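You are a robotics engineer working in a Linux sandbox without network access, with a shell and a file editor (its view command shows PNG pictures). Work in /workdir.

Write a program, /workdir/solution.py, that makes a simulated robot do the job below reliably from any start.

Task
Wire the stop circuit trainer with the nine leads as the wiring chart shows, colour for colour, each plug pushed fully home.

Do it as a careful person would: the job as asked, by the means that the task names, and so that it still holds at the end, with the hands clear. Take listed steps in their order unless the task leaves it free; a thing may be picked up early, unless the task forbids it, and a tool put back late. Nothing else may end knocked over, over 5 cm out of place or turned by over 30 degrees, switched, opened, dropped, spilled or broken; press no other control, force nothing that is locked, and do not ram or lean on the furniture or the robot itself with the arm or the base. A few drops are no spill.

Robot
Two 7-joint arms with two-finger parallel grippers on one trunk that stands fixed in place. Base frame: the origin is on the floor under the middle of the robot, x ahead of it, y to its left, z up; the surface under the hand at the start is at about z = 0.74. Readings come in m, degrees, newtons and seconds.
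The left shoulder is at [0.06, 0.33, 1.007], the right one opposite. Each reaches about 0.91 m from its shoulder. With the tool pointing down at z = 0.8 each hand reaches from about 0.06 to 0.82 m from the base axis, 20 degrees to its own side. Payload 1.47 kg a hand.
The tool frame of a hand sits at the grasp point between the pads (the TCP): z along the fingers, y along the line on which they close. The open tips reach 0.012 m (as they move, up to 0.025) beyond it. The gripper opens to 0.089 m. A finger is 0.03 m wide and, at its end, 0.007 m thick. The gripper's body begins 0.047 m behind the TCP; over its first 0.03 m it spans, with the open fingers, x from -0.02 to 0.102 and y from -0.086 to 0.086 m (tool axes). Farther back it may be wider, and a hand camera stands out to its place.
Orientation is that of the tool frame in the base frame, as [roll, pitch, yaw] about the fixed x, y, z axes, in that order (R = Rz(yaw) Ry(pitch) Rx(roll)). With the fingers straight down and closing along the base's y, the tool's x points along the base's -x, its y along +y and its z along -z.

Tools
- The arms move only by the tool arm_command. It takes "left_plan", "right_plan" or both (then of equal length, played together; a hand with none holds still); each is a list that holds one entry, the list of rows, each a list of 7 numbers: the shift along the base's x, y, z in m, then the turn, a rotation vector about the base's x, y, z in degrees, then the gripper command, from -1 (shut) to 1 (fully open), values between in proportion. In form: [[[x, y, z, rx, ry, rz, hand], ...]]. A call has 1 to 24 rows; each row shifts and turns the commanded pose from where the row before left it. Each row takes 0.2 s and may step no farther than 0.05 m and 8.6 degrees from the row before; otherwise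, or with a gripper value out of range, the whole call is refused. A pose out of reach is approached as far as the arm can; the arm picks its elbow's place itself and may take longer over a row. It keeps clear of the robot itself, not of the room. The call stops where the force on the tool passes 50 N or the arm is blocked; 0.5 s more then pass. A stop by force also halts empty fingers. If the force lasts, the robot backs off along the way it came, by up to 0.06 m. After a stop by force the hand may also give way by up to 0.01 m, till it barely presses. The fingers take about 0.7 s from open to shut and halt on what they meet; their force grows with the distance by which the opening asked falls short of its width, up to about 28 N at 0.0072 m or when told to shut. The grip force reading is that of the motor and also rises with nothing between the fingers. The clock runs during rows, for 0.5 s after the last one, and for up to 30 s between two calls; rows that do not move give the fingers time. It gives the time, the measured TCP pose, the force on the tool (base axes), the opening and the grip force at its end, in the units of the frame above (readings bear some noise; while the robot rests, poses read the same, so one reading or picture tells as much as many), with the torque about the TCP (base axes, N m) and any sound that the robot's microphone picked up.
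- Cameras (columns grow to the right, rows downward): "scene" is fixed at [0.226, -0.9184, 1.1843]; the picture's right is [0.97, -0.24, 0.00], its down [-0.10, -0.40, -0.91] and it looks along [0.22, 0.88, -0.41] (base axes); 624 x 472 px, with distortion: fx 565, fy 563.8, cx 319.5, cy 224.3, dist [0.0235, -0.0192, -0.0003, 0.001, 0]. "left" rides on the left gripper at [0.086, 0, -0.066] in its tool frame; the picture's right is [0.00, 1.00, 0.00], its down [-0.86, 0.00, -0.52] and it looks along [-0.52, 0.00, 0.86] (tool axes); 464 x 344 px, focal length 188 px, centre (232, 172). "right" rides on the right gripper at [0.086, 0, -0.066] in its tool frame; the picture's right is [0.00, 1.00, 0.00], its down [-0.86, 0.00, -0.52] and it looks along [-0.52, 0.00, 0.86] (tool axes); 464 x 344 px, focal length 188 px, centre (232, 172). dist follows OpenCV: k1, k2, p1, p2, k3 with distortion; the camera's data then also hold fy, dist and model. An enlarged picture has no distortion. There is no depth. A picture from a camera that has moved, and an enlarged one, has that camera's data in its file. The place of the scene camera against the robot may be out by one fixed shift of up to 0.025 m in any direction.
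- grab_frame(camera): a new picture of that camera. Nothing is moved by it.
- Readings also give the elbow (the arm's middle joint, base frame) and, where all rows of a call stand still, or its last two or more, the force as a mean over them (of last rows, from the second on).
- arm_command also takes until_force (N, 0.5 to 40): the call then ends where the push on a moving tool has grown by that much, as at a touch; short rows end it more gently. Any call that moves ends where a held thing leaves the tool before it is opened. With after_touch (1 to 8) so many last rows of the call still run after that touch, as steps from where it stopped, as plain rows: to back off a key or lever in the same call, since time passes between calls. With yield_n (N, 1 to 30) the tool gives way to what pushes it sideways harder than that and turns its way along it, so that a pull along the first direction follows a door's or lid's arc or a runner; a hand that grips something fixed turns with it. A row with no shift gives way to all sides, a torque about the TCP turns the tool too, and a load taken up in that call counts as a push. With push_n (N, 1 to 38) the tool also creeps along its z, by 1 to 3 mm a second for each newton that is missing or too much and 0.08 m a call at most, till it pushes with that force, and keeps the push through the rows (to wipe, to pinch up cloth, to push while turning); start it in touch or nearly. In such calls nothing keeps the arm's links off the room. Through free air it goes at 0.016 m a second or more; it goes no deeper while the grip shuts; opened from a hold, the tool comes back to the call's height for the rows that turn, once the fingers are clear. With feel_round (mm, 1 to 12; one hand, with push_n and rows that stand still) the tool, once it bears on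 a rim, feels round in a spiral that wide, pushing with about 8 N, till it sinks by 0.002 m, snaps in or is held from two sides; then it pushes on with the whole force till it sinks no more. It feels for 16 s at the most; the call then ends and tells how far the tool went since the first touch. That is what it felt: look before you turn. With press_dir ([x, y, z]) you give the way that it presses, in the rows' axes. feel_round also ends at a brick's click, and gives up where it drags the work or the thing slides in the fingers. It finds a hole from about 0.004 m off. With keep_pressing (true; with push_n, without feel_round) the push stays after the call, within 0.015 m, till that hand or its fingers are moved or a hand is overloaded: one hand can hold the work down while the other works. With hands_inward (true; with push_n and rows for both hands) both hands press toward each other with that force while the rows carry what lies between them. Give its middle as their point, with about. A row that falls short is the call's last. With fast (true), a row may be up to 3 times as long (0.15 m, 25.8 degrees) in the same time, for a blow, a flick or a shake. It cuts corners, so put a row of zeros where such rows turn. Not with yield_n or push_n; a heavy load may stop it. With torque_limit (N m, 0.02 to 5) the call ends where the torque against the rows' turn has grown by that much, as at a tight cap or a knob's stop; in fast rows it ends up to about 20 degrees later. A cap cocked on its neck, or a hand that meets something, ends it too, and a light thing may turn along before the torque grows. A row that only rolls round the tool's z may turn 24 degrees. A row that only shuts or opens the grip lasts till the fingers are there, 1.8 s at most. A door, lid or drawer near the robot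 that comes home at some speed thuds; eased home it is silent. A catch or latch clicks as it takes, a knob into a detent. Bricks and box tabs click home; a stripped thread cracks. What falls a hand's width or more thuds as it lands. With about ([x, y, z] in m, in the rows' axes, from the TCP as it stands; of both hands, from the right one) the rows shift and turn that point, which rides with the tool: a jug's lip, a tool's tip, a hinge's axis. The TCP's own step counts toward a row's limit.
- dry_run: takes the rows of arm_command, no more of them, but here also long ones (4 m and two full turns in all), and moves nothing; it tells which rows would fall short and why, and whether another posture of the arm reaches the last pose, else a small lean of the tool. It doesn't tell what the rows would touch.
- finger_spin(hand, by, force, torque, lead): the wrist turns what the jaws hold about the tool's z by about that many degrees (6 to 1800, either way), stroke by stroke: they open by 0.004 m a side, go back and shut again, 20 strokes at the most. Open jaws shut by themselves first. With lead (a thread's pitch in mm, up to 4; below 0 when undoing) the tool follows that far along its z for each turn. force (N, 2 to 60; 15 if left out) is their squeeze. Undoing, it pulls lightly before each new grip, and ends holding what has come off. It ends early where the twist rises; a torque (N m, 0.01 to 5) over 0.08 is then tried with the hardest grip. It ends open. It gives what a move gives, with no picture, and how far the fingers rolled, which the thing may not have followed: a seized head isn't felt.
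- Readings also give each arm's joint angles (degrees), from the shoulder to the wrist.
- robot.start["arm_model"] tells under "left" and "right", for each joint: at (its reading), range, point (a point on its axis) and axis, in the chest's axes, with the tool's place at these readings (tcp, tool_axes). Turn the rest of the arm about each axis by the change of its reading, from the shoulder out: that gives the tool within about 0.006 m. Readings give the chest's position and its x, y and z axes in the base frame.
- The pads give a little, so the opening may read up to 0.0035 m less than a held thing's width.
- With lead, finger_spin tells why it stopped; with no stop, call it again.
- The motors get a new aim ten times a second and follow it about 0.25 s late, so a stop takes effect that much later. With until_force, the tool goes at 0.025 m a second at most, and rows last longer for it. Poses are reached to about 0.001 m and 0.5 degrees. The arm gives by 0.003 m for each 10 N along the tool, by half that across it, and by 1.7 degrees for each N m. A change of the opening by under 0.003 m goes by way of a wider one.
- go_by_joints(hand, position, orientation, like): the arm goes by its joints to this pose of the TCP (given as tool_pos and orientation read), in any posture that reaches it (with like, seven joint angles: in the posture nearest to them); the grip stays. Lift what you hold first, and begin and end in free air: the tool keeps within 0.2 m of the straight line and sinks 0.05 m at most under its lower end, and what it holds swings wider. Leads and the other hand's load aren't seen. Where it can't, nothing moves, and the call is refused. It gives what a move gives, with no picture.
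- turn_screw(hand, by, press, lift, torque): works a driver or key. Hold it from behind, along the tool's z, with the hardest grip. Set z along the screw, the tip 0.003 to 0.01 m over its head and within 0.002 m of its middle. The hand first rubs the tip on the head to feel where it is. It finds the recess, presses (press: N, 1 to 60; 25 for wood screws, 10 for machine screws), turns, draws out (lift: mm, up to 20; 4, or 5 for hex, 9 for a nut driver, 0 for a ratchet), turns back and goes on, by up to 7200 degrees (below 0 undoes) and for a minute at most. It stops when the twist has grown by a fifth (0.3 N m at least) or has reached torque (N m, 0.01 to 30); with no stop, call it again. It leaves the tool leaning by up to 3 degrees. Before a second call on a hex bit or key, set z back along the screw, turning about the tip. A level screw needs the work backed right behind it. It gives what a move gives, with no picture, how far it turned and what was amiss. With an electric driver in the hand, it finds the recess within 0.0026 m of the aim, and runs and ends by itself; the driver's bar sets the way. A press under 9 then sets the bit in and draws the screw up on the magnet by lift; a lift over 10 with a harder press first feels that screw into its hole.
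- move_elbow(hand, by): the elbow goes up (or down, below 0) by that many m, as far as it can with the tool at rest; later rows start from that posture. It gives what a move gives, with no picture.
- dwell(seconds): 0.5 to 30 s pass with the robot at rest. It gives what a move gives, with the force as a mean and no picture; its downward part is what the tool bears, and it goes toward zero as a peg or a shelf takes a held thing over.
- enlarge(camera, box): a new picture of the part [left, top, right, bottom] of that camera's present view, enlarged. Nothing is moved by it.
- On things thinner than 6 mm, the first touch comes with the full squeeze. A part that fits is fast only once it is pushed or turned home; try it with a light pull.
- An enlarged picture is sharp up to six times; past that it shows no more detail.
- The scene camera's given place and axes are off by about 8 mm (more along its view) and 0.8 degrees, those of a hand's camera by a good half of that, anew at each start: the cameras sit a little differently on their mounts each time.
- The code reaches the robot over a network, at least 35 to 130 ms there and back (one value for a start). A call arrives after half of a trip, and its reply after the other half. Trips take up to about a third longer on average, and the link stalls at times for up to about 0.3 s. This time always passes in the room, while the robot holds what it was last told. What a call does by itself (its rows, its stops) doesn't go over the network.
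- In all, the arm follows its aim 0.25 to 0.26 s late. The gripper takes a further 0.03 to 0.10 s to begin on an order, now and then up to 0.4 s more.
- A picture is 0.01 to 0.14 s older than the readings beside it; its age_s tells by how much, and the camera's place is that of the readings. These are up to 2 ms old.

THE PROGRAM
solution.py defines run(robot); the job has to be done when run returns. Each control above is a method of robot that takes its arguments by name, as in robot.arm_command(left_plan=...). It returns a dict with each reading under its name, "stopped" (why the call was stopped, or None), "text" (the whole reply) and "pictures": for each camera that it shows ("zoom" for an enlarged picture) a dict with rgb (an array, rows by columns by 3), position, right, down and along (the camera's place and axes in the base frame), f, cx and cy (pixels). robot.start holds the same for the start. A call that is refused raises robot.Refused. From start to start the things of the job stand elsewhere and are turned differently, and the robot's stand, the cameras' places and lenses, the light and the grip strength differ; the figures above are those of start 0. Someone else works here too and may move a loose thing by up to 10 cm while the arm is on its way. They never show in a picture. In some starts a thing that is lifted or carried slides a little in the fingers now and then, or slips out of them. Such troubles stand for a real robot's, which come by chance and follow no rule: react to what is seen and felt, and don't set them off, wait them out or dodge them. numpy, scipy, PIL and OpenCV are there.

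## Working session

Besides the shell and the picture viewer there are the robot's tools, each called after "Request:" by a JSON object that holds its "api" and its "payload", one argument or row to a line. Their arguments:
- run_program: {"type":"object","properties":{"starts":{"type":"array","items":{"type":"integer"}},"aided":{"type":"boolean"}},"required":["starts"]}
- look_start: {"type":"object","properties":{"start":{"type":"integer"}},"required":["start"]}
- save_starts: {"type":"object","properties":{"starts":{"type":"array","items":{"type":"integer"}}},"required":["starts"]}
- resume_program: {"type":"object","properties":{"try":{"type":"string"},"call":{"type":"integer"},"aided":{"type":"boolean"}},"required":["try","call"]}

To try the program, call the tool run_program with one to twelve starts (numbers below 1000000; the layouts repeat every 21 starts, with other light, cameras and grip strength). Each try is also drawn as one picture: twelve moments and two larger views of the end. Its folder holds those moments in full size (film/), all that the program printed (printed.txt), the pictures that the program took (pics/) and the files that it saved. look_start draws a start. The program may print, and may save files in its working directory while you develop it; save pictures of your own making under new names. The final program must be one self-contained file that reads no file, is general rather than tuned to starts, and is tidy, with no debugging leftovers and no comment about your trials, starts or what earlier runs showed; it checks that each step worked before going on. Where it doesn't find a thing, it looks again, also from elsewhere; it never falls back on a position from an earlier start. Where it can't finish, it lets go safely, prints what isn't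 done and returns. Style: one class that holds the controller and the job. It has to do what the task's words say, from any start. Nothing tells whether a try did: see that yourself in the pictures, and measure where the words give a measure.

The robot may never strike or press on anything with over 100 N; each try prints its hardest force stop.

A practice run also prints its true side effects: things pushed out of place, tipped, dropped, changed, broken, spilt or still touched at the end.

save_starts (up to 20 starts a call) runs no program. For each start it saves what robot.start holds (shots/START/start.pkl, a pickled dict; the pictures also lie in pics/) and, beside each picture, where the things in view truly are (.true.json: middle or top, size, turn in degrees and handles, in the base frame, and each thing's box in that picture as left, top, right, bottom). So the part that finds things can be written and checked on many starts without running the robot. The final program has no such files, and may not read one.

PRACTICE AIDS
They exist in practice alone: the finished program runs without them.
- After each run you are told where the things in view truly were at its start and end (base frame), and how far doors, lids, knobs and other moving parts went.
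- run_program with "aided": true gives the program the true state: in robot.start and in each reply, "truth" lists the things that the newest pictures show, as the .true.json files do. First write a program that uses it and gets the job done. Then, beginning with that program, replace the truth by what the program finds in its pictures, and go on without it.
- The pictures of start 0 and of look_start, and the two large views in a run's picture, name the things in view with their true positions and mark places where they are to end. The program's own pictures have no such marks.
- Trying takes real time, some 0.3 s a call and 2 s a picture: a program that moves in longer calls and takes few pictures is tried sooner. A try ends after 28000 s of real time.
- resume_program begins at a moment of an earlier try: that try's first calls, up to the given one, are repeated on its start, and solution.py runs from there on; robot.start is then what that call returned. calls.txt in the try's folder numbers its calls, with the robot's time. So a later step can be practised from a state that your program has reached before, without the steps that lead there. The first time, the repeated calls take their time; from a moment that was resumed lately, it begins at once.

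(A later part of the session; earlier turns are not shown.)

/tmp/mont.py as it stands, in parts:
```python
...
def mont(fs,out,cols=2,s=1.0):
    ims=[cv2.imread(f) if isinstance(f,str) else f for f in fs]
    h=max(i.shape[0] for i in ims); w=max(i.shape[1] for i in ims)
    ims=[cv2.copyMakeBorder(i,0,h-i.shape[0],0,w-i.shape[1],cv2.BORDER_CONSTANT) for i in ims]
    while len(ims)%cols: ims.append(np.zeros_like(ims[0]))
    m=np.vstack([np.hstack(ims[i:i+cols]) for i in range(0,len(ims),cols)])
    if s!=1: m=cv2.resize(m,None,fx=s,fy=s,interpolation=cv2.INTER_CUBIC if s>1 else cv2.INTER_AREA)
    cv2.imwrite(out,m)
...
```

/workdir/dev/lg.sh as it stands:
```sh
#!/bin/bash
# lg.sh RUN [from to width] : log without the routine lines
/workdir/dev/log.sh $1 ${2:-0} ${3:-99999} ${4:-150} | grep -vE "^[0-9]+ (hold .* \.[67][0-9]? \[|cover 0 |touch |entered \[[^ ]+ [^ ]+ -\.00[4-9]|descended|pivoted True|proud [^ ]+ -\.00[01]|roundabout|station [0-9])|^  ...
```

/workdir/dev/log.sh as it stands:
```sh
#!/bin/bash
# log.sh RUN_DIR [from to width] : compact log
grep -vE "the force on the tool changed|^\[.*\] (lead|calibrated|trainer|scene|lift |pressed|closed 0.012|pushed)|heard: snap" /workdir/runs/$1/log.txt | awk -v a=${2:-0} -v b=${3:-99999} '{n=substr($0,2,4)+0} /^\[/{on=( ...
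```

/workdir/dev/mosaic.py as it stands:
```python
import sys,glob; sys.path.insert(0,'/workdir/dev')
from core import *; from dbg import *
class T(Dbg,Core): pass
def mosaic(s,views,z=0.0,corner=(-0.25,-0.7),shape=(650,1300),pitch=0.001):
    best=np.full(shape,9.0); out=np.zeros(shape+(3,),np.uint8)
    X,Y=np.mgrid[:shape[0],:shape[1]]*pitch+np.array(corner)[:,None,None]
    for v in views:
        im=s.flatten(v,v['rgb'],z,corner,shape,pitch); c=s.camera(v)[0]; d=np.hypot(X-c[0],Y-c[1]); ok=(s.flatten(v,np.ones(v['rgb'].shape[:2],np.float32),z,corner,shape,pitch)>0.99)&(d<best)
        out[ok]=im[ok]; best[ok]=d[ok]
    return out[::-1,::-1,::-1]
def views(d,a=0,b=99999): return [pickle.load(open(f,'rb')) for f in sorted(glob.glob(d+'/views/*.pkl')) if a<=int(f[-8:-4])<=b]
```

```bash
cd /workdir; sed -n 420,760p dev/job.py
```

```text
        near = cable[np.linalg.norm(cable, axis=1) < 0.016]
        run = np.linalg.eigh(np.cov(near.T))[1][:, 1]
        for way in self.heading(np.arange(0, 360, 22.5)):
            line = place + np.arange(-0.016, 0.046, 0.002)[:, None] * way
            blocked = np.flatnonzero(self.solid(line[8:], 0.008) > self.FACE + 0.001)
            length = min(0.03 + 0.007 * len(before), 0.002 * np.r_[blocked, 99][0] - 0.002)
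            for back in (0.006, 0.011, 0.016):
                start, end = place - back * way, place + length * way
                cost = (np.linalg.norm(cable - start[:2], axis=1) < 0.004).sum() + 6 * np.mean(cover @ way[:2] < -back)
                cost += 4 * abs(run @ way[:2]) - 300 * cover.mean(0) @ way[:2] + 100 * back - 200 * length
                cost += 20 * (self.solid(start, 0.008) > self.FACE + 0.001) + 1.5 * sum(way @ b > 0.5 for b in before)
                cost += 2 * (np.linalg.norm(empty - end, axis=1).min() < 0.02) + way[0]
                options.append((cost, start, end, way))
        _, start, end, way = min(options, key=lambda option: option[0])
        self.note("sweep", start - place, end - place)
        if self.touch(hand, held, start, yaw) is not None:
            self.trim(hand, held, start + 0.0012 * self.UP)
            self.move(hand, self.aimed(hand) + np.r_[end - start, 0, 0, 0], step=0.004, until_force=3)
            self.move(hand, self.aimed(hand) - np.r_[0.006 * way, 0, 0, 0])
        self.rise(hand, self.FACE + 0.045 - self.point_of(hand, held)[2], step=0.015)
        return way

    def trim(self, hand, held, tip):
        """Bring the pin's tip to a point by small steps, as the arm's joints stick a little."""
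        for k in range(4):
            miss = tip - self.point_of(hand, held)
            if np.linalg.norm(miss[:2]) < 0.0005 + 0.0001 * k and abs(miss[2]) < 0.0008:
                break
            self.move(hand, self.aimed(hand) + np.r_[miss * (0.7 if k else 1), 0, 0, 0], step=0.004)

    def insert(self, hand, held, socket, yaw):
        """Clear the socket, feel the pin's height on its rim, then push the pin in; true once it is well in."""
        place, sweeps = self.sockets[socket], []
        while True:
            cable, cover = self.hover(hand, held, socket, yaw)
            if not self.holding(hand, held) or not self.check_hold(held):
                return False
            if len(cover) < 5 or len(sweeps) == 2:
                break
            sweeps.append(self.sweep(hand, held, socket, yaw, cable, cover, sweeps))
        side, covered = self.heading(yaw + 90) * np.sign(held.outlet[1] + 1e-6), len(cover) >= 5
        if covered:
            side = np.r_[np.linalg.eigh(np.cov(cable[np.linalg.norm(cable, axis=1) < 0.016].T))[1][:, 0], 0]
            side *= np.sign(1e-6 - side[:2] @ cover.mean(0))
        for rim in (place + 0.006 * side, place - 0.006 * side):
            early = self.touch(hand, held, rim, yaw)
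            if early is None:
                return False
            if early < 0.0018:
                break
        for ahead, aside in ((0, 0), (0.0015, 0), (-0.0015, 0), (0, 0.0015), (0, -0.0015), (0.003, 0), (-0.003, 0)):
            aim = place + ahead * self.heading(yaw) + aside * self.heading(yaw + 90)
            self.move(hand, [self.carry_pose(held, (rim if covered else aim) + z * self.UP, yaw) for z in (0.005, 0.003)], step=0.004)
            if covered:
                self.trim(hand, held, rim + 0.0012 * self.UP)
            self.trim(hand, held, aim + (0.0012 if covered else 0.0018) * self.UP)
            self.rise(hand, -0.009, step=0.0013, until_force=3.5)
            self.note("entered", self.point_of(hand, held) - place, self.force(hand))
            if not self.holding(hand, held):
                return False
            if self.FACE - self.point_of(hand, held)[2] > 0.0035:
                self.move(hand, self.carry_pose(held, aim - 0.021 * self.UP, yaw), step=0.002, until_force=8)
                self.note("pushed", self.point_of(hand, held) - place, self.force(hand))
                return True
            self.rise(hand, 0.004, step=0.004)
        self.rise(hand, 0.04, step=0.015)
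        return False

    def press_home(self, hand, socket, yaw):
        """Press on the plug with shut fingers unless it is home; gives how far it then stands proud."""
        top = np.r_[self.sockets[socket] + (self.BARREL + self.TIPS) * self.UP, yaw, 0, 0]
        lifted = lambda z: top + np.r_[z * self.UP, 0, 0, 0]
        for height in (0.02, 0.06, 0.1):
            self.move(hand, lifted(height), step=0.02)
            self.move(hand, opening=0.0)
            if self.width(hand) < self.EMPTY:
                break
            self.note("PINCHED", self.width(hand))
            self.move(hand, opening=0.02)
        if height > 0.02:
            self.move(hand, lifted(0.02), step=0.02, opening=0.0)
        proud = self.feel_top(hand, top)
        for push, enough in ((19, 0.0004), (28, self.HOME)):
            if proud < enough:
                break
            self.move(hand, lifted(-0.022), step=0.002, until_force=push)
            self.note("pressed", self.pose(hand) - top, self.force(hand))
            self.move(hand, lifted(max(0, self.pose(hand)[2] - top[2]) + 0.005), step=0.01, rest=1)
            proud = self.feel_top(hand, top)
        self.note("proud", socket, proud)
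        self.move(hand, lifted(0.025))
        return proud

    # ------------------------------------------------------------ carrying

    def spot_costs(self, scene, hand, socket, spots):
        """Costs for laying a plug that is meant for a socket at places on the table."""
        seen = sum(self.read(v, v["hidden"], spots, 9.0) < 0.005 for v in scene.views)
        room = cKDTree(np.vstack([scene.all[:, :2], np.full((12, 2), 9)])).query(spots[:, :2], 12)[0][:, -1].clip(0, 0.09)
        walls = sum(self.solid(spots, margin) > 0.01 for margin in np.linspace(0.01, 0.08, 8))
        outside = ((-0.07, -0.48) - spots[:, :2]).clip(0) + (spots[:, :2] - (0.19, 0.34)).clip(0)
        cost = -100 * room + 0.8 * walls + 3 * (seen < 2) + 60 * outside.sum(1)
        for user in {hand, hand if self.service[hand, socket] < 0.9 else self.other(hand)}:
            reach = np.linalg.norm((spots - self.arms[user]["point"][0])[:, :2], axis=1)
            cost += np.interp(reach, (0, 0.32, 0.38, 0.55, 0.6, 1), (33, 1, 0, 0, 3, 107))
        for spot in self.bad_spots[-6:]:
            cost += 3 * np.exp(-(np.linalg.norm((spots - spot)[:, :2], axis=1) / 0.06) ** 2)
        return cost

    def bare_places(self, scene, hand, socket):
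        """Places on the table with a cost for laying a plug there."""
        spots = np.mgrid[-0.11:0.22:0.01, -0.52:0.42:0.01, 0:1].reshape(3, -1).T
        spots = spots[self.solid(spots, 0.03) == 0]
        return spots, self.spot_costs(scene, hand, socket, spots) + self.random.uniform(0, 0.5, len(spots))

    @staticmethod
    def best_few(spots, cost):
        """The best of the spots, and the next best that lie apart from those before."""
        found = []
        for _ in range(4):
            found.append(spots[cost.argmin()])
            cost = cost + 99 * (np.linalg.norm(spots - found[-1], axis=1) < 0.07)
        return found

    def landing_spots(self, scene, hand, socket):
        """Bare places for a lead's free plug, most of the lead's length from its socket; it may be dragged toward that."""
        place, mate = self.sockets[socket] * [1, 1, 0], self.mate_of(socket)
        spots, cost = self.bare_places(scene, hand, mate)
        cost = 0.7 * cost + 0.4 * self.spot_costs(scene, hand, mate, spots + 0.06 * self.unit(place - spots))
        far = np.linalg.norm(spots - place, axis=1)
        alike = cKDTree(np.vstack([[9, 9], scene.all[(scene.colours == self.colour_of(socket)), :2]]))
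        crossed = (alike.query(np.linspace(place, spots, 14)[6:, :, :2], 4, distance_upper_bound=0.02)[0][..., -1] < 1).any(0)
        return self.best_few(spots, cost + 1.5 * crossed + 25 * (0.28 - far).clip(0) + 150 * (far - 0.31).clip(0))

    def angle(self, a, b):
        return np.abs(self.wrap(self.bearing(a) - self.bearing(b)))

    def strand_cost(self, socket, end):
        """How much a cable that runs from a socket to a point is in the way of other sockets."""
        place, cost = self.sockets[socket], 0
        for name, other in self.sockets.items():
            gap = self.apart(other, place, self.unit(end - place), np.linalg.norm(end - place))
            if name != socket:
                cost += 1.2 * np.exp(-(gap / 0.012) ** 2) if name in self.seated else 3 * np.exp(-(gap / 0.024) ** 2)
        return cost

    def loops(self, scene, socket):
        """Where the loop of a socket's lead could reach to, with a cost for what it would cover."""
        ends = socket, self.mate_of(socket)
        a, b = (self.sockets[n] for n in ends)
        ways, major = self.heading(np.arange(0, 360, 15)), self.LEAD / 2 - 0.03
        along = ways @ self.unit(b - a)
        tips = (a + b) / 2 + ways / np.sqrt(along ** 2 / major ** 2 + (1 - along ** 2) / (major ** 2 - (b - a) @ (b - a) / 4))[:, None]
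        loose = cKDTree(np.vstack([[9, 9], *(lead.path[:, :2] for lead in scene.leads)]))
        costs = np.array([sum(self.strand_cost(n, tip) for n in ends) for tip in tips]) + 2 * along ** 2
        costs += 1.5 * (len(self.seated) < 16) * (1 + ways[:, 0]) + 5 * np.exp(-(loose.query(tips[:, :2])[0] / 0.04) ** 2)
        return tips, costs + 8 * self.near_foot(socket) * np.clip((-ways[:, 0] - 0.35) / 0.3, 0, 1)

    def near_foot(self, socket):
        """Whether a socket's lead could hang over the table's edge as far as the robot's own foot."""
        return self.origin[0] + (self.sockets[socket] + self.sockets[self.mate_of(socket)])[0] / 2 < self.FOOT + 0.14

    def approaches(self, scene, held, socket, anchor, tether):
        """Ways to bring the upright plug to its socket so that its cable trails behind it, with their costs."""
        place, (tips, costs), options = self.sockets[socket], self.loops(scene, socket), []
        if tether:
            for tip, cost in zip(tips, costs):
                cost += 2 * (max(0, self.angle(tether.outlet, tip - tether.rear) - 45) / 60) ** 2
                for share, turn in itertools.product((1.15, 0.8, 0.45), (0, -30, 30)):
                    gate = place + share * (tip - place)
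                    gate[0] = max(gate[0], self.TABLE[0] - 0.015)
                    rise = np.sqrt(max(0.28 ** 2 - ((gate - tether.rear)[:2] ** 2).sum(), 0.01))
                    options.append((cost + 3 * (1.15 - share) + abs(turn) / 40, self.bearing(tip - place) + turn, [gate + rise * self.UP, gate + 0.06 * self.UP]))
        else:
            high = np.r_[anchor[:2] + 0.5 * (place - anchor)[:2], 0.22]
            for way in self.heading(np.arange(0, 360, 15)):
                cost = 6 * (max(0, self.angle(way, anchor - place) - 55) / 50) ** 2 + self.strand_cost(socket, place + 0.1 * way)
                options.append((cost + 2 * (max(0, self.angle(way, tips[costs.argmin()] - place) - 30) / 60) ** 2, self.bearing(way), [high]))
        paths, costs = [], []
        for cost, bearing, tips in options:
            yaw = bearing + np.degrees(np.arctan2(held.outlet[1], held.outlet[0]))
            paths.append([self.carry_pose(held, tip, yaw) for tip in (*tips, place + 0.04 * self.heading(yaw) + 0.06 * self.UP, place)])
            costs.append(cost + 3 * sum(n == socket and self.angle(way, self.heading(bearing)) < 35 for n, way in self.outlets))
        return np.array(paths), np.array(costs)

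    def lift_free(self, hand, held, spots, height):
        """Lift the held lead till it hangs free, then lower the hand to a height over one of the spots; gives that, or None."""
        here, shoulder, paths = self.aimed(hand), self.arms[hand]["point"][0], []
        low, away = np.r_[here[:2], 0.14, here[3:]], (here[:3] - shoulder) * [1, 1, 0]
        for spot, (top, near, far), (tilt, turn) in itertools.product(
                spots, ((0.54, 0.3, 0.6), (0.54, 0.4, 0.5), (0.5, 0.38, 0.44)), ((0, 0), (30, 0), (55, 0), (30, 40), (30, -40))):
            above = shoulder + self.unit(away) * np.clip(np.linalg.norm(away), near, far)
            first = self.wrap(self.bearing(away) + turn - here[3])
            for yaw in here[3] + np.array([first, first - 360 * np.sign(first)]):
                high, end = np.r_[above[:2], top, yaw, tilt, 0], yaw + self.wrap(self.bearing(spot - shoulder) - self.bearing(away))
                paths.append([low, (low + high) / 2, high, np.r_[spot[:2], top, end, tilt, 0], np.r_[spot[:2], height, end, min(tilt, 25), 0]])
        if self.move(hand, low, until_force=self.pull(held.colour)):
            k = self.swing_to(hand, paths, 0.03 * np.arange(len(paths)))
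            if k is None:
                return None
            self.note("lift", k, np.round(paths[k][2], 2))
            if self.move(hand, paths[k][1:3], until_force=self.pull(held.colour)):
                if self.move(hand, paths[k][3], step=0.02, rest=4):
                    self.peek(hand, self.pose(hand)[:3] - 0.25 * self.UP, 0.8)
                    return paths[k][4][:3] * [1, 1, 0] if self.move(hand, paths[k][4], step=0.015) else None
        self.snags += [held.colour] * self.holding(hand, held)
        return None

    def swing_to(self, hand, paths, costs, sag=0.05):
        """Turn the hand on its way to where the best of the paths begins; gives that path's number, or None."""
        order = np.argsort(costs)
        for some in (order[k:k + 30] for k in range(0, min(len(order), 120), 30)):
            q, strain = self.plan(hand, np.array(paths)[some])
            total = costs[some] + 2 * strain + 0.7 * np.abs(q[:, 6] - self.joints(hand)[6])
            for k in [k for k in np.argsort(total) if strain[k] < 0.92][:3]:
                path = paths[some[k]]
                if self.reach(hand, path[0], q[k], sag, 0.02) and (
                        self.foresee(hand, path[1:])[1] or self.glide(hand, q[k], 0.05) and self.foresee(hand, path[1:])[1]):
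                    return some[k]
                if self.width(hand) < self.EMPTY:
                    return None
        self.note("no swing", strain.min(), self.aimed(hand), np.degrees(self.joints(hand)).round())
        return None

    def perch(self, hand, point):
        """A place at or near a point, neither close to the hand's shoulder nor far from it."""
        away = (point - self.arms[hand]["point"][0]) * [1, 1, 0]
        return point - away + self.unit(away) * np.clip(np.linalg.norm(away), 0.3, 0.56)

    def put_down(self, hand, spot=None):
        """Lay what is held on the table, at the spot if the arm gets there, and let go."""
        self.note("put down", self.width(hand))
        if self.width(hand) > self.EMPTY:
            self.rise(hand, max(0, self.HOVER - self.pose(hand)[2]), step=0.02, until_force=5)
            here, turns = self.aimed(hand), np.arange(-135, 181, 45)
            places = here[:3] if spot is None else spot, self.perch(hand, here[:3]), self.perch(hand, np.zeros(3))
            paths = [[np.r_[place[:2], z, here[3] + turn, 0, 0] for z in (0.14, 0.04)] for place in places for turn in turns]
            self.swing_to(hand, paths, np.add.outer([0, 4, 8], np.abs(turns) / 180).ravel(), 0.12)
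            here = self.aimed(hand)
            low = np.r_[here[:2], self.lowest_tips(here * [1, 1, 1, 1, 0, 0], 0.03, 0.005) + self.TIPS + 0.005, here[3], 0, 0]
            if self.travel(hand, low + np.r_[0.06 * self.UP, 0, 0, 0], step=0.02):
                self.move(hand, low, step=0.004, until_force=2)
        self.let_go(hand, 0.03)
        return False

    def lift_tethered(self, hand, tether):
        """Lift the loose end of a half wired lead without drawing its cable taut."""
        here = self.aimed(hand)
        away = (here[:3] - tether.rear) * [1, 1, 0]
        point = here[:3] - self.unit(away) * max(0, np.linalg.norm(away) - 0.27)
        return self.move(hand, np.r_[point[:2], self.HOVER, here[3:]], until_force=5)

    def lay_out(self, grip, scene, tether):
        """Take a lead by its cable and lay it out with its loose plugs on bare places."""
        hand, slack = grip.hand, grip.mark[2]
        held = self.take(hand, grip)
        if held is None:
            return False
        if tether:
            spot = self.spot = self.landing_spots(scene, hand, tether.socket)[0]
            tail = tether.rear if self.lift_tethered(hand, tether) else None
        else:
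            spots, cost = self.bare_places(scene, hand, grip.socket)
            spot = spots[np.argmin(cost + 3 * np.linalg.norm(spots - self.sockets[grip.socket], axis=1))]
            cost += 60 * np.abs(np.linalg.norm(spots - spot, axis=1) - 0.24) + 8 * (self.floor(np.linspace(spot, spots, 12)) > 0.03).any(0)
            tail = self.lift_free(hand, held, self.best_few(spots, cost), self.LEAD - slack)
        self.note("lay out", spot, tail, self.width(hand))
        if tail is None or not self.holding(hand, held):
            return self.put_down(hand)
        way = self.unit((spot - tail) * [1, 1, 0])
        high, low = spot - 0.03 * way + (slack + 0.08) * self.UP, spot - 0.85 * slack * way
        low[2] = self.solid(low, 0.03) + 0.05
        middle = self.perch(hand, (self.aimed(hand)[:3] + high) / 2)
        if tether:
            middle[2] = np.interp(np.linalg.norm((middle - tail)[:2]), (0.22, 0.29), (0.26, self.HOVER))
        turns = np.arange(-160, 161, 40)
        paths = [[np.r_[point, yaw, 0, 0] for point in (middle, high, low)] for yaw in self.bearing(-way) + grip.turn + turns]
        k = self.swing_to(hand, paths, np.abs(turns) / 40)
        if k is not None and self.move(hand, paths[k][1], step=0.02):
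            self.move(hand, paths[k][2], step=0.005, until_force=3)
        here = self.aimed(hand)
        self.move(hand, np.r_[here[:2], self.lowest_tips(here, 0.02, 0.005) + self.TIPS + 0.006, here[3:]], step=0.005, until_force=2)
        self.let_go(hand)
        self.peek(hand, spot, 0.6)
        return k is not None

    def stand_up(self, hand, held, scene, anchor, place, tethered):
        """Carry the held plug to a wall of the panel and turn it upright there."""
        stations, paths = self.stations(scene, (anchor, place)), []
        for station in stations:
            path = self.pivot_path(held, station)[[0, 1, 6, 11]]
            high = np.r_[(anchor + station.place)[:2] / 2, 0.22 if tethered else 0.28]
            paths.append([np.r_[self.perch(hand, high), station.yaw, 0, 0], *path])
        k = self.swing_to(hand, paths, np.array([station.cost for station in stations]))
        self.note("station", k, k is not None and stations[k])
        return k is not None and self.move(hand, paths[k][1], step=0.02) and self.holding(hand, held) and self.pivot(hand, held, stations[k])

    def plug_in(self, grip, scene, tether):
        """Take a plug, turn it upright and put it into its socket; tether is its lead's other plug if that is in."""
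        hand, socket, place = grip.hand, grip.socket, self.sockets[grip.socket]
        held = self.take(hand, grip)
        if held is None:
            return False
        spots = self.landing_spots(scene, hand, tether.socket if tether else socket)
        if tether:
            anchor, spot = tether.rear, spots[0] if self.lift_tethered(hand, tether) else None
        else:
            anchor = spot = self.lift_free(hand, held, spots, 0.40)
        self.note("spot", spot, self.width(hand))
        if spot is None or not self.holding(hand, held):
            return self.put_down(hand)
        self.spot = spot
        if not self.upright(held) and not self.stand_up(hand, held, scene, anchor, place, tether):
            return self.put_down(hand, spot)
        paths, costs = self.approaches(scene, held, socket, anchor, tether)
        k = self.swing_to(hand, paths, costs)
        self.note("approach", k is not None and (paths[k][0].round(2), costs[k].round(1), costs.min().round(1)))
        if k is None or not self.move(hand, paths[k][1:-1], step=0.016) or not self.holding(hand, held):
            return self.put_down(hand, spot)
        yaw = paths[k][0][3]
        if not any(self.insert(hand, held, socket, yaw) or not self.holding(hand, held) for _ in range(2)):
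            self.peek(hand, place, 0.2)
            return self.put_down(hand, spot)
        outlet = self.unit(self.axes(self.pose(hand)) @ held.outlet * [1, 1, 0])
        self.move(hand, opening=0.02)
        self.rise(hand, 0.025, step=0.01)
        self.outlets.append((socket, outlet))
        proud = self.press_home(hand, socket, yaw)
        if proud > -0.003:
            self.seated[socket] = Record(colour=grip.colour, rear=place + (self.BARREL + max(proud, 0)) * self.UP, axis=-self.UP,
                                         outlet=outlet, socket=socket, home=proud < self.HOME, was_home=False, checked=False,
                                         traced=False, tugs=[], quality=1, margin=1)
        self.rise(hand, self.HOVER + 0.02 - self.pose(hand)[2], opening=self.SPAN)
        self.peek(hand, place, 0.5)
        return socket in self.seated

    # ------------------------------------------------------------ the job

    def colour_of(self, socket):
        return next(self.COLOURS.index(lead[0]) for lead in self.WIRING if socket in lead[1:])
```

```bash
cd /workdir; sed -n 760,1050p dev/job.py
```

```text
    def mate_of(self, socket):
        return next(lead[3 - lead.index(socket)] for lead in self.WIRING if socket in lead[1:])

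    def tethers(self):
        """The plugs that are in while their leads' other plugs are not."""
        return [plug for name, plug in self.seated.items() if self.mate_of(name) not in self.seated]

    def next_socket(self, colour):
        """Where the first plug of a loose lead of that colour is to go."""
        return next((a for _, a, b in self.WIRING if self.colour_of(a) == colour and a not in self.seated and b not in self.seated), None)

    def choices(self, scene, colour, plugs, marks, extra, lead=None):
        """The best grip on each of some plugs and the best on a cable, with an extra cost."""
        socket, found = self.next_socket(colour), []
        for plug in plugs:
            stuck = any(p is not plug and p.axis[2] < -0.94 for p in plugs)
            found.append((self.best_grip(self.plug_grips(scene, plug), socket), 12 * stuck + 12 * max(0, 0.75 - plug.quality)))
        stuck = lead and any(p.axis[2] < -0.94 for p in lead.plugs)
        grips = self.cable_grips(scene, colour, marks)
        marks = [mark for mark in marks if any(grip.mark[0] is mark[0] for grip in grips)]
        grips += [grip for plug in (lead.plugs if lead else plugs) for grip in self.end_grips(scene, plug)]
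        found.append((self.best_grip(grips, socket), 7 + 8 * bool(stuck)))
        return [Record(**vars(grip), marks=marks, extra=extra + more, lead=lead) for grip, more in found if grip]

    def attempt(self, grips, scene):
        """Go through the most promising grips on loose leads till one is borne out by a close look, and use it."""
        grips = sorted(grips, key=lambda g: g.cost + g.extra)[:4]
        self.note("choices", *[self.told(g) for g in grips])
        for k, guess in enumerate(grips):
            grip = self.refine(guess)
            rival = min([g.cost + g.extra for g in grips[k + 1:]] + [np.inf])
            self.note("refined to", self.told(grip))
            if grip and grip.cost - self.mistrust(grip.point) < (10 if grip.plug else 25) + 2 * self.stalls and \
                    (grip.cost < guess.cost + 3 or grip.cost + guess.extra < rival + 3):
                if guess.lead:
                    self.forget(scene, guess.lead)
                if grip.plug:
                    self.bystanders = scene.plugs
                done = (self.plug_in if grip.plug else self.lay_out)(grip, scene, None)
                self.note("RESULT", "plug" if grip.plug else "cable", grip.socket, done)
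                self.failures += [] if done else [grip.point]
                return
            self.failures.append(guess.point)

    def disorder(self, socket):
        """How much the cable of a socket's lead would lie in the way of the sockets still empty."""
        ends = socket, self.mate_of(socket)
        empty = np.array([p for n, p in self.sockets.items() if n not in self.seated and n not in ends] or [[9, 9, 9]])
        return sum((np.exp(-((empty[:, 1] - y) / 0.06) ** 2) * (empty[:, 0] < x - 0.01)).sum() for x, y, _ in map(self.sockets.get, ends))

    def begin_lead(self, scene):
        """Choose the loose lead that comes best, from the top of the heap, and work on its first plug."""
        grips = []
        for colour in filter(self.next_socket, range(5)):
            extra, leads = self.disorder(self.next_socket(colour)), [lead for lead in scene.leads if lead.colour == colour]
            least = min(map(self.burial, scene.leads), default=0)
            for lead in leads:
                self.note("lead", self.COLOURS[colour], [p.centre.round(3) for p in lead.plugs], "doubt %.0f buried %.1f" % (lead.doubt, self.burial(lead)))
                if self.burial(lead) < least + 0.9 + 0.3 * self.stalls:
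                    grips += self.choices(scene, colour, lead.plugs, self.marks_on(lead), extra + 20 * self.burial(lead) + 0.1 * lead.doubt, lead)
            loose = sum(self.colour_of(a) == colour and a not in self.seated for _, a, _ in self.WIRING)
            if not leads or self.stalls > 1 and sum(len(lead.plugs) == 2 and lead.doubt < 30 for lead in leads) < loose:
                for plug in scene.plugs:
                    if plug.colour == colour and plug.quality > 0.6 and not any(plug is p for lead in leads for p in lead.plugs):
                        grips += self.choices(scene, colour, [plug], [], extra + 16)
                grips += self.choices(scene, colour, [], self.loose_marks(scene, colour, [lead.path for lead in leads]), extra + 20)
        self.attempt(grips, scene)

    def clear_off(self, scene, lead):
        """Move the top one of the loose leads that lie on a lead elsewhere; false if there are none."""
        heap = [lead]
        for lower in heap:
            heap += [upper for upper, weight in lower.under if weight > 0.6 and not any(upper is h for h in heap)]
        grips = [grip for upper in heap[1:] if self.next_socket(upper.colour) and not any(hasattr(p, "socket") for p in upper.plugs)
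                 for grip in self.choices(scene, upper.colour, [], self.marks_on(upper), 20 * self.burial(upper), upper)]
        if grips:
            self.attempt(grips, scene)
        return bool(grips)

    def partner(self, scene, lead, tether):
        """Where the loose plug of a half wired lead is and within what distance, or None if that isn't clear."""
        plugs = [p for p in lead.plugs if p is not tether] if lead else []
        if not self.next_socket(tether.colour) and sum(p.colour == tether.colour for p in self.tethers()) == 1:
            plugs = plugs or sorted([p for p in scene.plugs if p.colour == tether.colour and p.quality > 0.6], key=lambda p: -p.quality)
            return (plugs[0].centre, 0.02) if plugs else (lead.path[-1] if lead and lead.doubt < 45 else self.spot, 0.07)
        rivals = [np.full(3, 9)] + [p.centre for p in self.bystanders if p.colour == tether.colour]
        clear = lambda point, by: np.linalg.norm(rivals - point, axis=1).min() > by
        self.note("partner", [p.centre for p in plugs], lead and "doubt %.0f margin %.0f" % (lead.doubt, lead.margin), self.spot)
        if plugs and clear(plugs[0].centre, 0.008) and lead.margin > 9 - self.stalls:
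            return plugs[0].centre, 0.014
        rivals += [p.centre for o in scene.leads if o is not lead and o.colour == tether.colour and o.doubt < 25 for p in o.plugs]
        near = [p for p in scene.plugs if p.colour == tether.colour and p.quality > 0.55 and np.linalg.norm(p.centre - self.spot) < 0.13]
        guesses = [(p.centre, 0.02) for p in sorted(near, key=lambda p: -p.quality)] + [(self.spot, 0.075)]
        return next(((point, within) for point, within in guesses if clear(point, within + 0.03)), None)

    def finish_lead(self, scene, tether):
        """Work on the loose plug of a half wired lead; if that can't be had, lay the lead out anew."""
        lead = next((lead for lead in scene.leads if any(p is tether for p in lead.plugs)), None)
        if lead and self.stalls < 4 and self.clear_off(scene, lead):
            return
        socket, found, grip = self.mate_of(tether.socket), self.partner(scene, lead, tether), None
        if found:
            point = found[0].clip((self.TABLE[0], self.TABLE[2], 0.006), (self.TABLE[1], self.TABLE[3], 0.08))
            guess = Record(hand=self.working, colour=tether.colour, plug=True, point=point, socket=socket)
            grip = self.refine(guess, found[1], or_cable=self.stalls % 3 < 2)
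        if lead:
            self.forget(scene, lead)
        if not grip or grip.cost > 17 + self.stalls:
            self.bad_spots.append(self.spot)
            self.reseat(tether, scene)
        elif not grip.plug:
            self.bad_spots.append(self.spot)
            self.failures.append(grip.point)
            self.note("SHIFT")
            self.lay_out(grip, scene, tether)
        elif self.plug_in(grip, scene, tether):
            self.last_scene = scene if lead and not self.burial(lead) else None
        else:
            self.failures.append(grip.point)
        self.note("RESULT second", socket, socket in self.seated)

    def reseat(self, plug, scene, socket=None):
        """Draw a plug out of its socket and put it in again, or into another one."""
        del self.seated[plug.socket]
        socket, plug.centre = socket or plug.socket, plug.rear + 0.015 * plug.axis
        grip = self.best_grip(self.plug_grips(scene, plug), socket)
        self.note("RESEAT", plug.socket, self.told(grip))
        done = grip and self.plug_in(grip, scene, self.seated.get(self.mate_of(socket)))
        if not done:
            self.check(plug)

    def hand_for(self, socket):
        return min(self.HANDS, key=lambda h: max(self.service[h, socket], 0.6) - 0.1 * (h == self.working))

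    def peel(self, grip, place, side, strand):
        """Poses that swing a grip on a caught cable round the plug to the side it passes on, and the angle they fall short by."""
        pinch = place + 0.004 * side
        offset = (grip.pose[:3] - pinch) * [1, 1, 0]
        angle = self.wrap(self.bearing(side) - self.bearing(offset))
        ends = [p.rear + self.OUTLET * p.axis + 0.015 * p.outlet for p in self.seated.values() if p.colour == grip.colour]
        ends = np.array([grip.point * [1, 1, 0] + 9 * self.UP] + [end for end in ends if np.linalg.norm(strand[8:] - end, axis=1).min() < 0.015])
        poses, short = [], abs(angle) - 30
        for share in np.linspace(0, 1, 9):
            turn = share * np.sign(angle) * max(0, abs(angle) - 30)
            point = pinch + (np.linalg.norm(offset) + 0.014 * share ** 2) * self.heading(self.bearing(offset) + turn)
            pose = np.r_[point[:2], max(grip.pose[2], self.FACE + self.TIPS) + 0.002, grip.pose[3] + 0.7 * turn, 0, 0]
            taut = np.linalg.norm(ends - point, axis=1) > np.linalg.norm(ends - grip.point, axis=1) + 0.008
            if taut.any() or self.lowest_tips(pose, 0.003) > pose[2] - self.TIPS:
                break
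            poses, short = poses + [pose], abs(angle) - 30 - abs(turn)
        return poses, short

    def unpinch(self, plug):
        """Draw the cable that keeps a plug from going home out from under it, and press the plug home."""
        place, grips = self.sockets[plug.socket], []
        scene = self.close_up(self.hand_for(plug.socket), [], place)
        colour, side, strands = self.caught(scene, place) or (0, None, [])
        for strand in strands:
            for grip in self.cable_grips(scene, colour, self.marks_from(strand[:16], 5, 0)):
                grip.path, short = self.peel(grip, place, side, strand)
                grip.cost += (short / 15) ** 2 + 2 * sum(self.angle(grip.point - place, p - place) < 60 for p in plug.tugs)
                grips += [grip] * (len(grip.path) > 1)
        grip = self.best_grip(grips, plug.socket)
        self.note("UNPINCH", plug.socket, self.told(grip), side, grip and (len(grip.path), grip.path[-1]))
        plug.tugs += [grip.point] if grip else [place] * 2
        if grip:
            self.failures.append(grip.point)
            if self.descend(grip.hand, grip):
                self.move(grip.hand, opening=0.0)
                self.travel(grip.hand, grip.path, step=0.004, until_force=25)
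                self.note("tugged", self.pose(grip.hand), self.force(grip.hand), self.width(grip.hand))
                self.peek(grip.hand, place, 0.2)
            self.let_go(grip.hand, 0.011)
        self.check(plug)

    def looks_home(self, plug):
        """Whether a plug's top is seen to be down; one that was home feels proud if a cable lies on it."""
        place = self.sockets[plug.socket]
        views = [self.study(view) for view in self.inspect(place, 0.2, self.hand_for(plug.socket))]
        top, _, _, borne = self.fit_barrel(views, plug.colour, plug.rear, plug.axis, prior=np.diag([3, 3, 0.01, 0.3, 0.3, 0.3]))
        self.note("LOOKS", plug.socket, top[2] - self.FACE - self.BARREL, borne)
        return borne > 20 and top[2] < self.FACE + self.BARREL + 0.0012

    def check(self, plug):
        """Feel whether a plug is still in its socket and home, and press it home if need be."""
        hand = self.hand_for(plug.socket)
        place = self.sockets[plug.socket]
        self.engage(hand)
        yaws = self.bearing(place - self.arms[hand]["point"][0]) + np.array([0, 45, -45, 90, -90])
        q, strain = self.plan(hand, np.array([[np.r_[place[:2], z, yaw, 0, 0] for z in (0.15, 0.085)] for yaw in yaws]))
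        k, plug.checked = np.argmin(strain.clip(0.6)), True
        self.seated[plug.socket] = plug
        if self.reach(hand, np.r_[place[:2], 0.15, yaws[k], 0, 0], q[k]):
            proud = self.press_home(hand, plug.socket, yaws[k])
            plug.was_home, plug.home = plug.home, proud < self.HOME
            plug.rear = place + (self.BARREL + max(proud, 0)) * self.UP
            if proud < -0.003:
                del self.seated[plug.socket]
            self.rise(hand, 0.15 - self.pose(hand)[2])

    def hanging(self):
        """Look at newly wired leads near the robot's foot; gives a plug of one whose loop hangs out toward it, or None."""
        for plug in self.seated.values():
            mate = self.seated[self.mate_of(plug.socket)]
            tries = sum(name in (plug.socket, mate.socket) for name, _ in self.outlets)
            if self.near_foot(plug.socket) and not (plug.traced and mate.traced) and tries < 5:
                plug.traced = mate.traced = True
                middle = np.array([self.PANEL[0] + 0.02, (plug.rear + mate.rear)[1] / 2, 0.02])
                scene = self.close_up(self.hand_for(plug.socket), [], middle, 0.29)
                strands = [self.strand(scene, end, 34) for end in (plug, mate)]
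                to_edge = [min(np.flatnonzero(strand[:, 0] < self.TABLE[0] + 0.005), default=np.inf) for strand in strands]
                self.note("HANGING", plug.socket, to_edge, list(map(len, strands)), plug.outlet, mate.outlet)
                if sum(to_edge) * self.STEP < 0.2:
                    self.last_scene = None
                    return plug
        return None

    def next_step(self):
        """Do the next thing that the job needs; false once there is none."""
        home, pops = sum(p.home for p in self.seated.values()), self.pops
        amiss = [p for p in self.seated.values() if not p.home]
        crossed = [p for p in self.seated.values() if self.snags.count(p.colour) > 2 and self.next_socket(p.colour)]
        self.note("=====", len(self.seated), list(self.seated)[-2:], "stalls", self.stalls, "pops", pops)
        hanging = not (pops or amiss or self.tethers()) and self.hanging()
        if pops or len(self.seated) == len(self.sockets) and not amiss and not hanging:
            unchecked, self.pops = [p for p in self.seated.values() if pops or not p.checked], 0
            for plug in sorted(unchecked, key=lambda p: (p.rear[1], p.rear[0])):
                self.check(plug)
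            return bool(unchecked or pops)
        if amiss and amiss[0].was_home:
            amiss[0].was_home, amiss[0].home = False, self.looks_home(amiss[0])
            return True
        if amiss and len(amiss[0].tugs) < 4:
            self.unpinch(amiss[0])
        elif amiss or hanging:
            self.reseat(hanging or amiss[0], self.overview())
        elif self.tethers():
            self.finish_lead(self.overview(), self.tethers()[-1])
        elif crossed:
            self.snags = []
            self.reseat(crossed[-1], self.overview(), self.next_socket(crossed[-1].colour))
        else:
            self.begin_lead(self.overview())
        for plug in self.seated.values():
            plug.checked = False
        self.stalls = 0 if sum(p.home for p in self.seated.values()) > home else self.stalls + 1
        return True

    def wire(self):
        """Work till the job is done, or till it is clear that it can't be."""
        while self.stalls < self.PATIENCE and self.reading["time_s"] < self.TIME:
            try:
                if not self.next_step():
                    return
            except Exception as error:
                print("A step was broken off:", repr(error))
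                self.stalls += 1
                with contextlib.suppress(self.robot.Refused):
                    self.release()

    def release(self):
        """Lay down whatever a hand still holds."""
        for hand in self.HANDS:
            if self.opening[hand] < self.SPAN:
                self.put_down(hand)

    def run(self):
        self.start()
        views = self.set_up(0.33) or self.set_up(1)
        if not views:
            print("Not done: the trainer wasn't found, so no lead is wired.")
            return
        self.learn_print(views)
        self.rate_hands()
        self.wire()
        for hand in self.HANDS:
            self.park(hand)
        home = [name for name, plug in self.seated.items() if plug.home]
        undone = [f"{colour} {a} to {b}" for colour, a, b in self.WIRING if a not in home or b not in home]
        print("Not done: " + ", ".join(undone) if undone else "All nine leads are wired, and each plug was felt to be home.")

    def show(self, scene):
        pass

    def peek(self, hand, point, span):
        pass

    def told(self, g):
        return g and "<%s %s %s %s %s c%.1f+%.1f>" % (
            self.COLOURS[g.colour], "plug" if g.plug else "cable%.0f" % (1000 * g.mark[2]), g.socket, g.hand, (g.point * 1000).round().astype(int), g.cost, getattr(g, "extra", 0))
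```

```bash
cd /workdir; ls runs/039_start419/scenes runs/039_start419/views | head -80; cat runs/039_start419/solution.py | tail -50; cat dev/t_f.py | head -40
```

```text
runs/039_start419/scenes:
0093.png
0118.png

runs/039_start419/views:
0005.pkl
0007.pkl
0010.pkl
0012.pkl
0015.pkl
0018.pkl
0021.pkl
0024.pkl
0049.pkl
0052.pkl
0055.pkl
0057.pkl
0060.pkl
0063.pkl
0066.pkl
0068.pkl
0087.pkl
0089.pkl
0091.pkl
0093.pkl
0103.pkl
0104.pkl
0109.pkl
0112.pkl
0115.pkl
0118.pkl
import sys; sys.path.insert(0,'/workdir/dev')
from rig import *
def run(robot):
    n=int(os.getcwd().split('start')[-1])
    s=T(robot); s.start(); s.learn_print(s.set_up(0.33)); s.rate_hands(); s.dump('setup.pkl')
    if n%21==10:
        P=np.array([0.08,-0.272,0.006])
        for P in (P,):
            g=s.refine(Record(hand='left',colour=2,plug=None,marks=[],point=P,socket='M'))
            s.note('END',s.told(g))
            if g:
                sc=s.survey(); s.note('DONE',s.lay_out(g,sc,None)); s.survey()
        return
    P=np.array([0.134,-0.2,0.011])
    sc=s.close_up('right',[3],P+[-0.02,-0.04,0],0.3)
    plug=min(sc.plugs,key=lambda p:np.linalg.norm(p.centre-P))
    marks=s.marks_from(s.strand(sc,plug,30),7,0.012)
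    g=s.best_grip(s.cable_grips(sc,3,marks),'K'); s.note('GRIP',s.told(g)); h=g.hand
    s.descend(h,g); s.move(h,opening=0.0); s.note('closed',s.width(h))
    way={419:[0,0,1],440:[0.85,0.2,0.45],461:[-0.5,-0.6,0.6]}[n]
    s.rise(h,0.008)
    for f in (5,7,7,7):
        ok=s.move(h,s.aimed(h)+np.r_[0.1*s.unit(way),0,0,0],step=0.005,until_force=f)
        s.note('PULL',f,ok,s.pose(h),s.force(h),s.width(h)); s.side(P,0.2); s.look(h,P,0.12)
        if ok: break
    s.put_down(h); s.close_up('right',[3],P,0.3)
# t_f.py RUN:call[:n] ... : the scene at that call with its last views
from vis import *
ims=[]
for d in sys.argv[1:]:
    d,c,*n=d.split(':'); d='/workdir/runs/'+d; c=int(c); V=[v for v in views(d,c-30,c) if v['hand']!='scene']
    sc=cv2.imread(d+'/scenes/%04d.png'%c); f=min(464/sc.shape[1],344/sc.shape[0])
    ims+=[V[-int(k)]['rgb'][...,::-1] for k in (n[0].split(',') if n else (1,3))]+[cv2.resize(sc,None,fx=f,fy=f,interpolation=cv2.INTER_AREA)]
mont(ims,'/workdir/pics/a.png',3,0.95)
```

```bash
cd /workdir; dev/lg.sh 038_start419 1 4000 200 | grep -n -i -E "red|=====|RESEAT|not taken|lift|put down" | tail -120 | cut -c1-210
```

```text
190:1801 ===== 11 ['V+', 'P'] stalls 2 pops 0
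197:1898 ===== 12 ['P', 'OUT'] stalls 0 pops 0
198:1898 RESEAT V+ <red plug K right [0 -85 50] c5.2+0.0>
201:1909 put down .0123
203:1921 ===== 11 ['P', 'OUT'] stalls 1 pops 0
205:1963 refined <red plug V+ left [-19 -83 41] c1.3+0.0> <red cable52 V+ right [10 -66 74] c2.3+0.0>
208:2000 entered [.0001 .0003 -.0019] [-.599 1.2 .2 ]
209:2005 entered [-.0002 -.0014 -.0004] [-.7992 .9007 .3 ]
210:2012 entered [.0012 .0005 -.0013] [.0012 1.4 .3 ]
211:2018 entered [.0007 -.0014 -.0004] [.1003 .2999 .9 ]
214:2036 ===== 12 ['OUT', 'V+'] stalls 0 pops 0
215:2036 choices <red cable108 K right [12 -321 56] c4.0+10.7> <red plug K right [-10 -289 6] c25.1+3.7>
216:2051 refined to <red cable88 K right [-1 -305 53] c3.2+0.0>
219:2061 put down .0026
221:2067 ===== 12 ['OUT', 'V+'] stalls 1 pops 0
222:2099 choices <blue plug R right [68 -400 6] c1.2+27.5> <red plug K right [-31 -299 7] c7.5+30.1> <blue cable47 R right [104 -179 27] c3.9+34.5> <red cable68 K right [-8 -299 39] c3.4+37.1>
228:2153 entered [.0001 .0007 -.0038] [-2.6 1.5 .5 ]
231:2168 ===== 13 ['V+', 'R'] stalls 0 pops 0
238:2262 ===== 14 ['R', 'N'] stalls 0 pops 0
239:2262 choices <red cable77 K right [120 -257 42] c2.0+28.6> <red plug K right [-31 -299 7] c9.8+21.6> <blue cable148 M right [134 -308 35] c6.8+34.3>
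240:2272 refined to <red cable77 K right [120 -257 42] c2.0+0.0>
243:2282 ===== 14 ['R', 'N'] stalls 1 pops 0
244:2313 choices <red plug K right [-31 -299 6] c9.6+4.9> <red cable87 K right [117 -272 43] c3.6+11.9> <blue cable148 M right [139 -310 36] c8.1+35.8>
245:2328 refined <red plug K right [-31 -299 6] c1.7+0.0>
246:2328 refined to <red plug K right [-31 -299 6] c1.7+0.0>
248:2340 put down .0122
250:2346 ===== 14 ['R', 'N'] stalls 2 pops 0
251:2378 RESEAT V+ <red plug K right [0 -85 50] c15.2+0.0>
254:2394 put down .0125
256:2406 ===== 13 ['R', 'N'] stalls 3 pops 0
258:2447 refined <red plug V+ right [9 -98 41] c0.9+0.0> <red cable67 V+ right [-31 -67 38] c3.1+0.0>
263:2496 ===== 14 ['N', 'V+'] stalls 0 pops 0
264:2496 choices <red cable98 K right [3 -289 21] c4.2+9.1> <red plug K right [-42 -300 10] c13.8+2.9>
265:2506 refined to <red cable78 K right [-13 -281 16] c2.7+0.0>
268:2518 put down .0024
270:2524 ===== 14 ['N', 'V+'] stalls 1 pops 0
271:2555 choices <red cable57 K right [121 -240 43] c3.5+14.3> <red plug K right [-39 -285 16] c11.1+8.0> <blue cable148 M right [133 -309 33] c8.0+35.9>
272:2569 refined to <red cable57 K right [121 -240 43] c2.3+0.0>
275:2580 ===== 14 ['N', 'V+'] stalls 2 pops 0
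276:2611 choices <red cable138 K right [9 -304 33] c6.7+13.1> <red plug K right [-39 -286 16] c13.6+6.8> <blue cable148 M right [137 -310 35] c7.8+36.2> <blue cable190 M right [-65 -350 4] c38.5+28.1>
277:2625 refined to <red cable98 K right [-6 -273 47] c4.1+0.0>
280:2636 put down .0024
282:2642 ===== 14 ['N', 'V+'] stalls 3 pops 0
283:2674 RESEAT V+ <red plug K right [0 -85 50] c4.0+0.0>
286:2688 put down .0125
288:2703 ===== 13 ['R', 'N'] stalls 4 pops 0
290:2749 RESEAT J <red plug J right [0 -170 50] c1.9+0.0>
296:2782 entered [.0001 -.0008 -.0013] [-.7992 1.0 .2 ]
297:2788 entered [-. .0008 -.0019] [-1.0 -1.4 -.6 ]
298:2794 entered [-.0006 -.0018 -.0001] [-.0994 .7001 1. ]
299:2798 entered [-.0009 .0004 -.0016] [.3996 -.5003 1. ]
300:2805 entered [.001 .0001 -.0011] [-.3998 .2003 .2 ]
301:2810 entered [.0002 .0041 .0001] [.0008 .9 .7 ]
302:2814 entered [.0007 -.0029 . ] [-1.3 -.4989 .8 ]
303:2828 entered [.0004 -.0003 -.0008] [.1001 .0999 -.1 ]
304:2834 entered [-.0002 .002 -.0014] [.2997 -.4003 .4 ]
305:2839 entered [-.0015 -.0011 -.0002] [-.4001 -.0997 -.1 ]
307:2855 ===== 13 ['N', 'J'] stalls 5 pops 0
309:2900 refined <red plug V+ right [11 -375 6] c0.7+0.0>
312:2935 entered [-.0003 -.0007 -.0006] [.2991 -1.1 .8 ]
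313:2942 entered [.0012 .0005 -.0002] [.2996 -.5003 2.2 ]
314:2947 entered [-.0004 -.0001 -.0004] [-.2998 .2003 .5 ]
315:2953 entered [-.0016 .0013 -. ] [.6004 .4995 1.2 ]
316:2957 entered [.001 -.0014 -.0001] [-1.0 .3009 1.1 ]
317:2962 entered [.0025 .0024 -.0001] [-.1004 -.4999 .3 ]
320:2980 ===== 14 ['J', 'V+'] stalls 0 pops 0
321:3013 choices <red cable87 K right [105 -272 41] c5.3+9.3>
322:3027 refined to <red cable87 K right [105 -272 41] c3.6+0.0>
325:3038 ===== 14 ['J', 'V+'] stalls 1 pops 0
326:3070 choices <red cable128 K right [-23 -317 39] c6.8+9.4> <blue cable58 M right [61 -346 18] c6.5+30.2>
327:3084 refined to <red cable118 K right [-31 -317 45] c5.3+0.0>
330:3095 put down .0023
332:3101 ===== 14 ['J', 'V+'] stalls 2 pops 0
333:3133 choices <red cable138 K right [-27 -326 26] c7.0+10.1> <blue cable57 M right [74 -232 22] c5.3+32.2> <red plug K right [-70 -306 19] c49.9+5.9>
334:3146 refined to <red cable118 K right [-43 -320 36] c4.7+0.0>
337:3158 put down .0026
339:3164 ===== 14 ['J', 'V+'] stalls 3 pops 0
340:3195 RESEAT V+ <red plug K right [0 -85 50] c1.9+0.0>
343:3209 put down .0125
345:3221 ===== 13 ['N', 'J'] stalls 4 pops 0
347:3264 refined <red plug V+ right [10 -85 41] c0.9+0.0> <red cable42 V+ right [6 -125 48] c1.4+0.0>
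352:3313 ===== 14 ['J', 'V+'] stalls 0 pops 0
353:3313 choices <red cable37 K right [122 -227 29] c4.3+10.0>
354:3323 refined to <red cable37 K right [122 -227 29] c3.5+0.0>
357:3334 ===== 14 ['J', 'V+'] stalls 1 pops 0
358:3365 choices <red cable118 K right [-28 -316 25] c4.8+11.5> <blue cable148 M right [137 -311 34] c7.8+30.1>
359:3379 refined to <red cable118 K right [-27 -316 26] c4.1+0.0>
362:3390 put down .003
364:3396 ===== 14 ['J', 'V+'] stalls 2 pops 0
365:3429 choices <red cable168 K right [12 -343 11] c7.8+11.4> <blue cable190 M right [126 -338 31] c9.4+28.1> <blue cable77 M right [67 -346 20] c12.8+31.3>
366:3443 refined to <red cable138 K right [-13 -335 24] c5.8+0.0>
369:3454 put down .0023
371:3461 ===== 14 ['J', 'V+'] stalls 3 pops 0
372:3492 RESEAT V+ <red plug K right [0 -85 50] c2.0+0.0>
375:3508 put down .0124
377:3520 ===== 13 ['N', 'J'] stalls 4 pops 0
379:3564 refined <red plug V+ right [26 -85 41] c4.7+0.0> <red cable32 V+ right [6 -84 65] c3.8+0.0>
384:3613 ===== 14 ['J', 'V+'] stalls 0 pops 0
385:3613 choices <red cable168 K right [12 -348 7] c6.8+9.7> <red plug K right [-65 -314 7] c67.3+5.6>
386:3624 refined to <red cable168 K right [11 -347 6] c8.0+0.0>
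389:3634 put down .0021
391:3641 ===== 14 ['J', 'V+'] stalls 1 pops 0
392:3675 choices <red cable138 K right [7 -337 41] c5.8+9.7> <red plug K right [-36 -320 8] c19.1+4.3>
393:3689 refined to <red cable138 K right [7 -337 41] c4.5+0.0>
396:3700 put down .0026
398:3706 ===== 14 ['J', 'V+'] stalls 2 pops 0
399:3739 RESEAT V+ <red plug K right [0 -85 50] c0.5+0.0>
402:3754 put down .0124
404:3766 ===== 13 ['N', 'J'] stalls 3 pops 0
406:3809 refined <red plug V+ left [-19 -101 42] c1.5+0.0> <red cable42 V+ right [-10 -65 38] c3.6+0.0>
409:3843 entered [-.0001 -.0001 -.0015] [-.1998 .2002 .7 ]
412:3863 ===== 14 ['J', 'V+'] stalls 4 pops 0
416:3884 ===== 14 ['J', 'V+'] stalls 0 pops 0
417:3884 choices <red cable77 K right [109 -252 42] c3.3+10.0> <red plug K right [-41 -323 6] c27.9+5.5>
418:3899 refined to <red cable77 K right [109 -252 44] c3.4+0.0>
421:3910 ===== 14 ['J', 'V+'] stalls 1 pops 0
422:3942 choices <red cable148 K right [4 -336 25] c6.9+9.8> <red plug K right [-41 -323 6] c25.6+5.0> <blue cable148 M right [136 -309 34] c7.4+29.7>
423:3956 refined to <red cable148 K right [4 -336 25] c5.0+0.0>
426:3967 put down .0022
428:3973 ===== 14 ['J', 'V+'] stalls 2 pops 0
```

```bash
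cd /workdir/dev; python - <<'E'
from vis import *
d='/workdir/runs/039_start419'
V=[v for v in views(d,80,120) if v['hand']!='scene']
print(len(V))
ims=[v['rgb'][...,::-1] for v in V]
mont(ims[:9],'/workdir/pics/a.png',3,1.0)
E
```

```text
9
```

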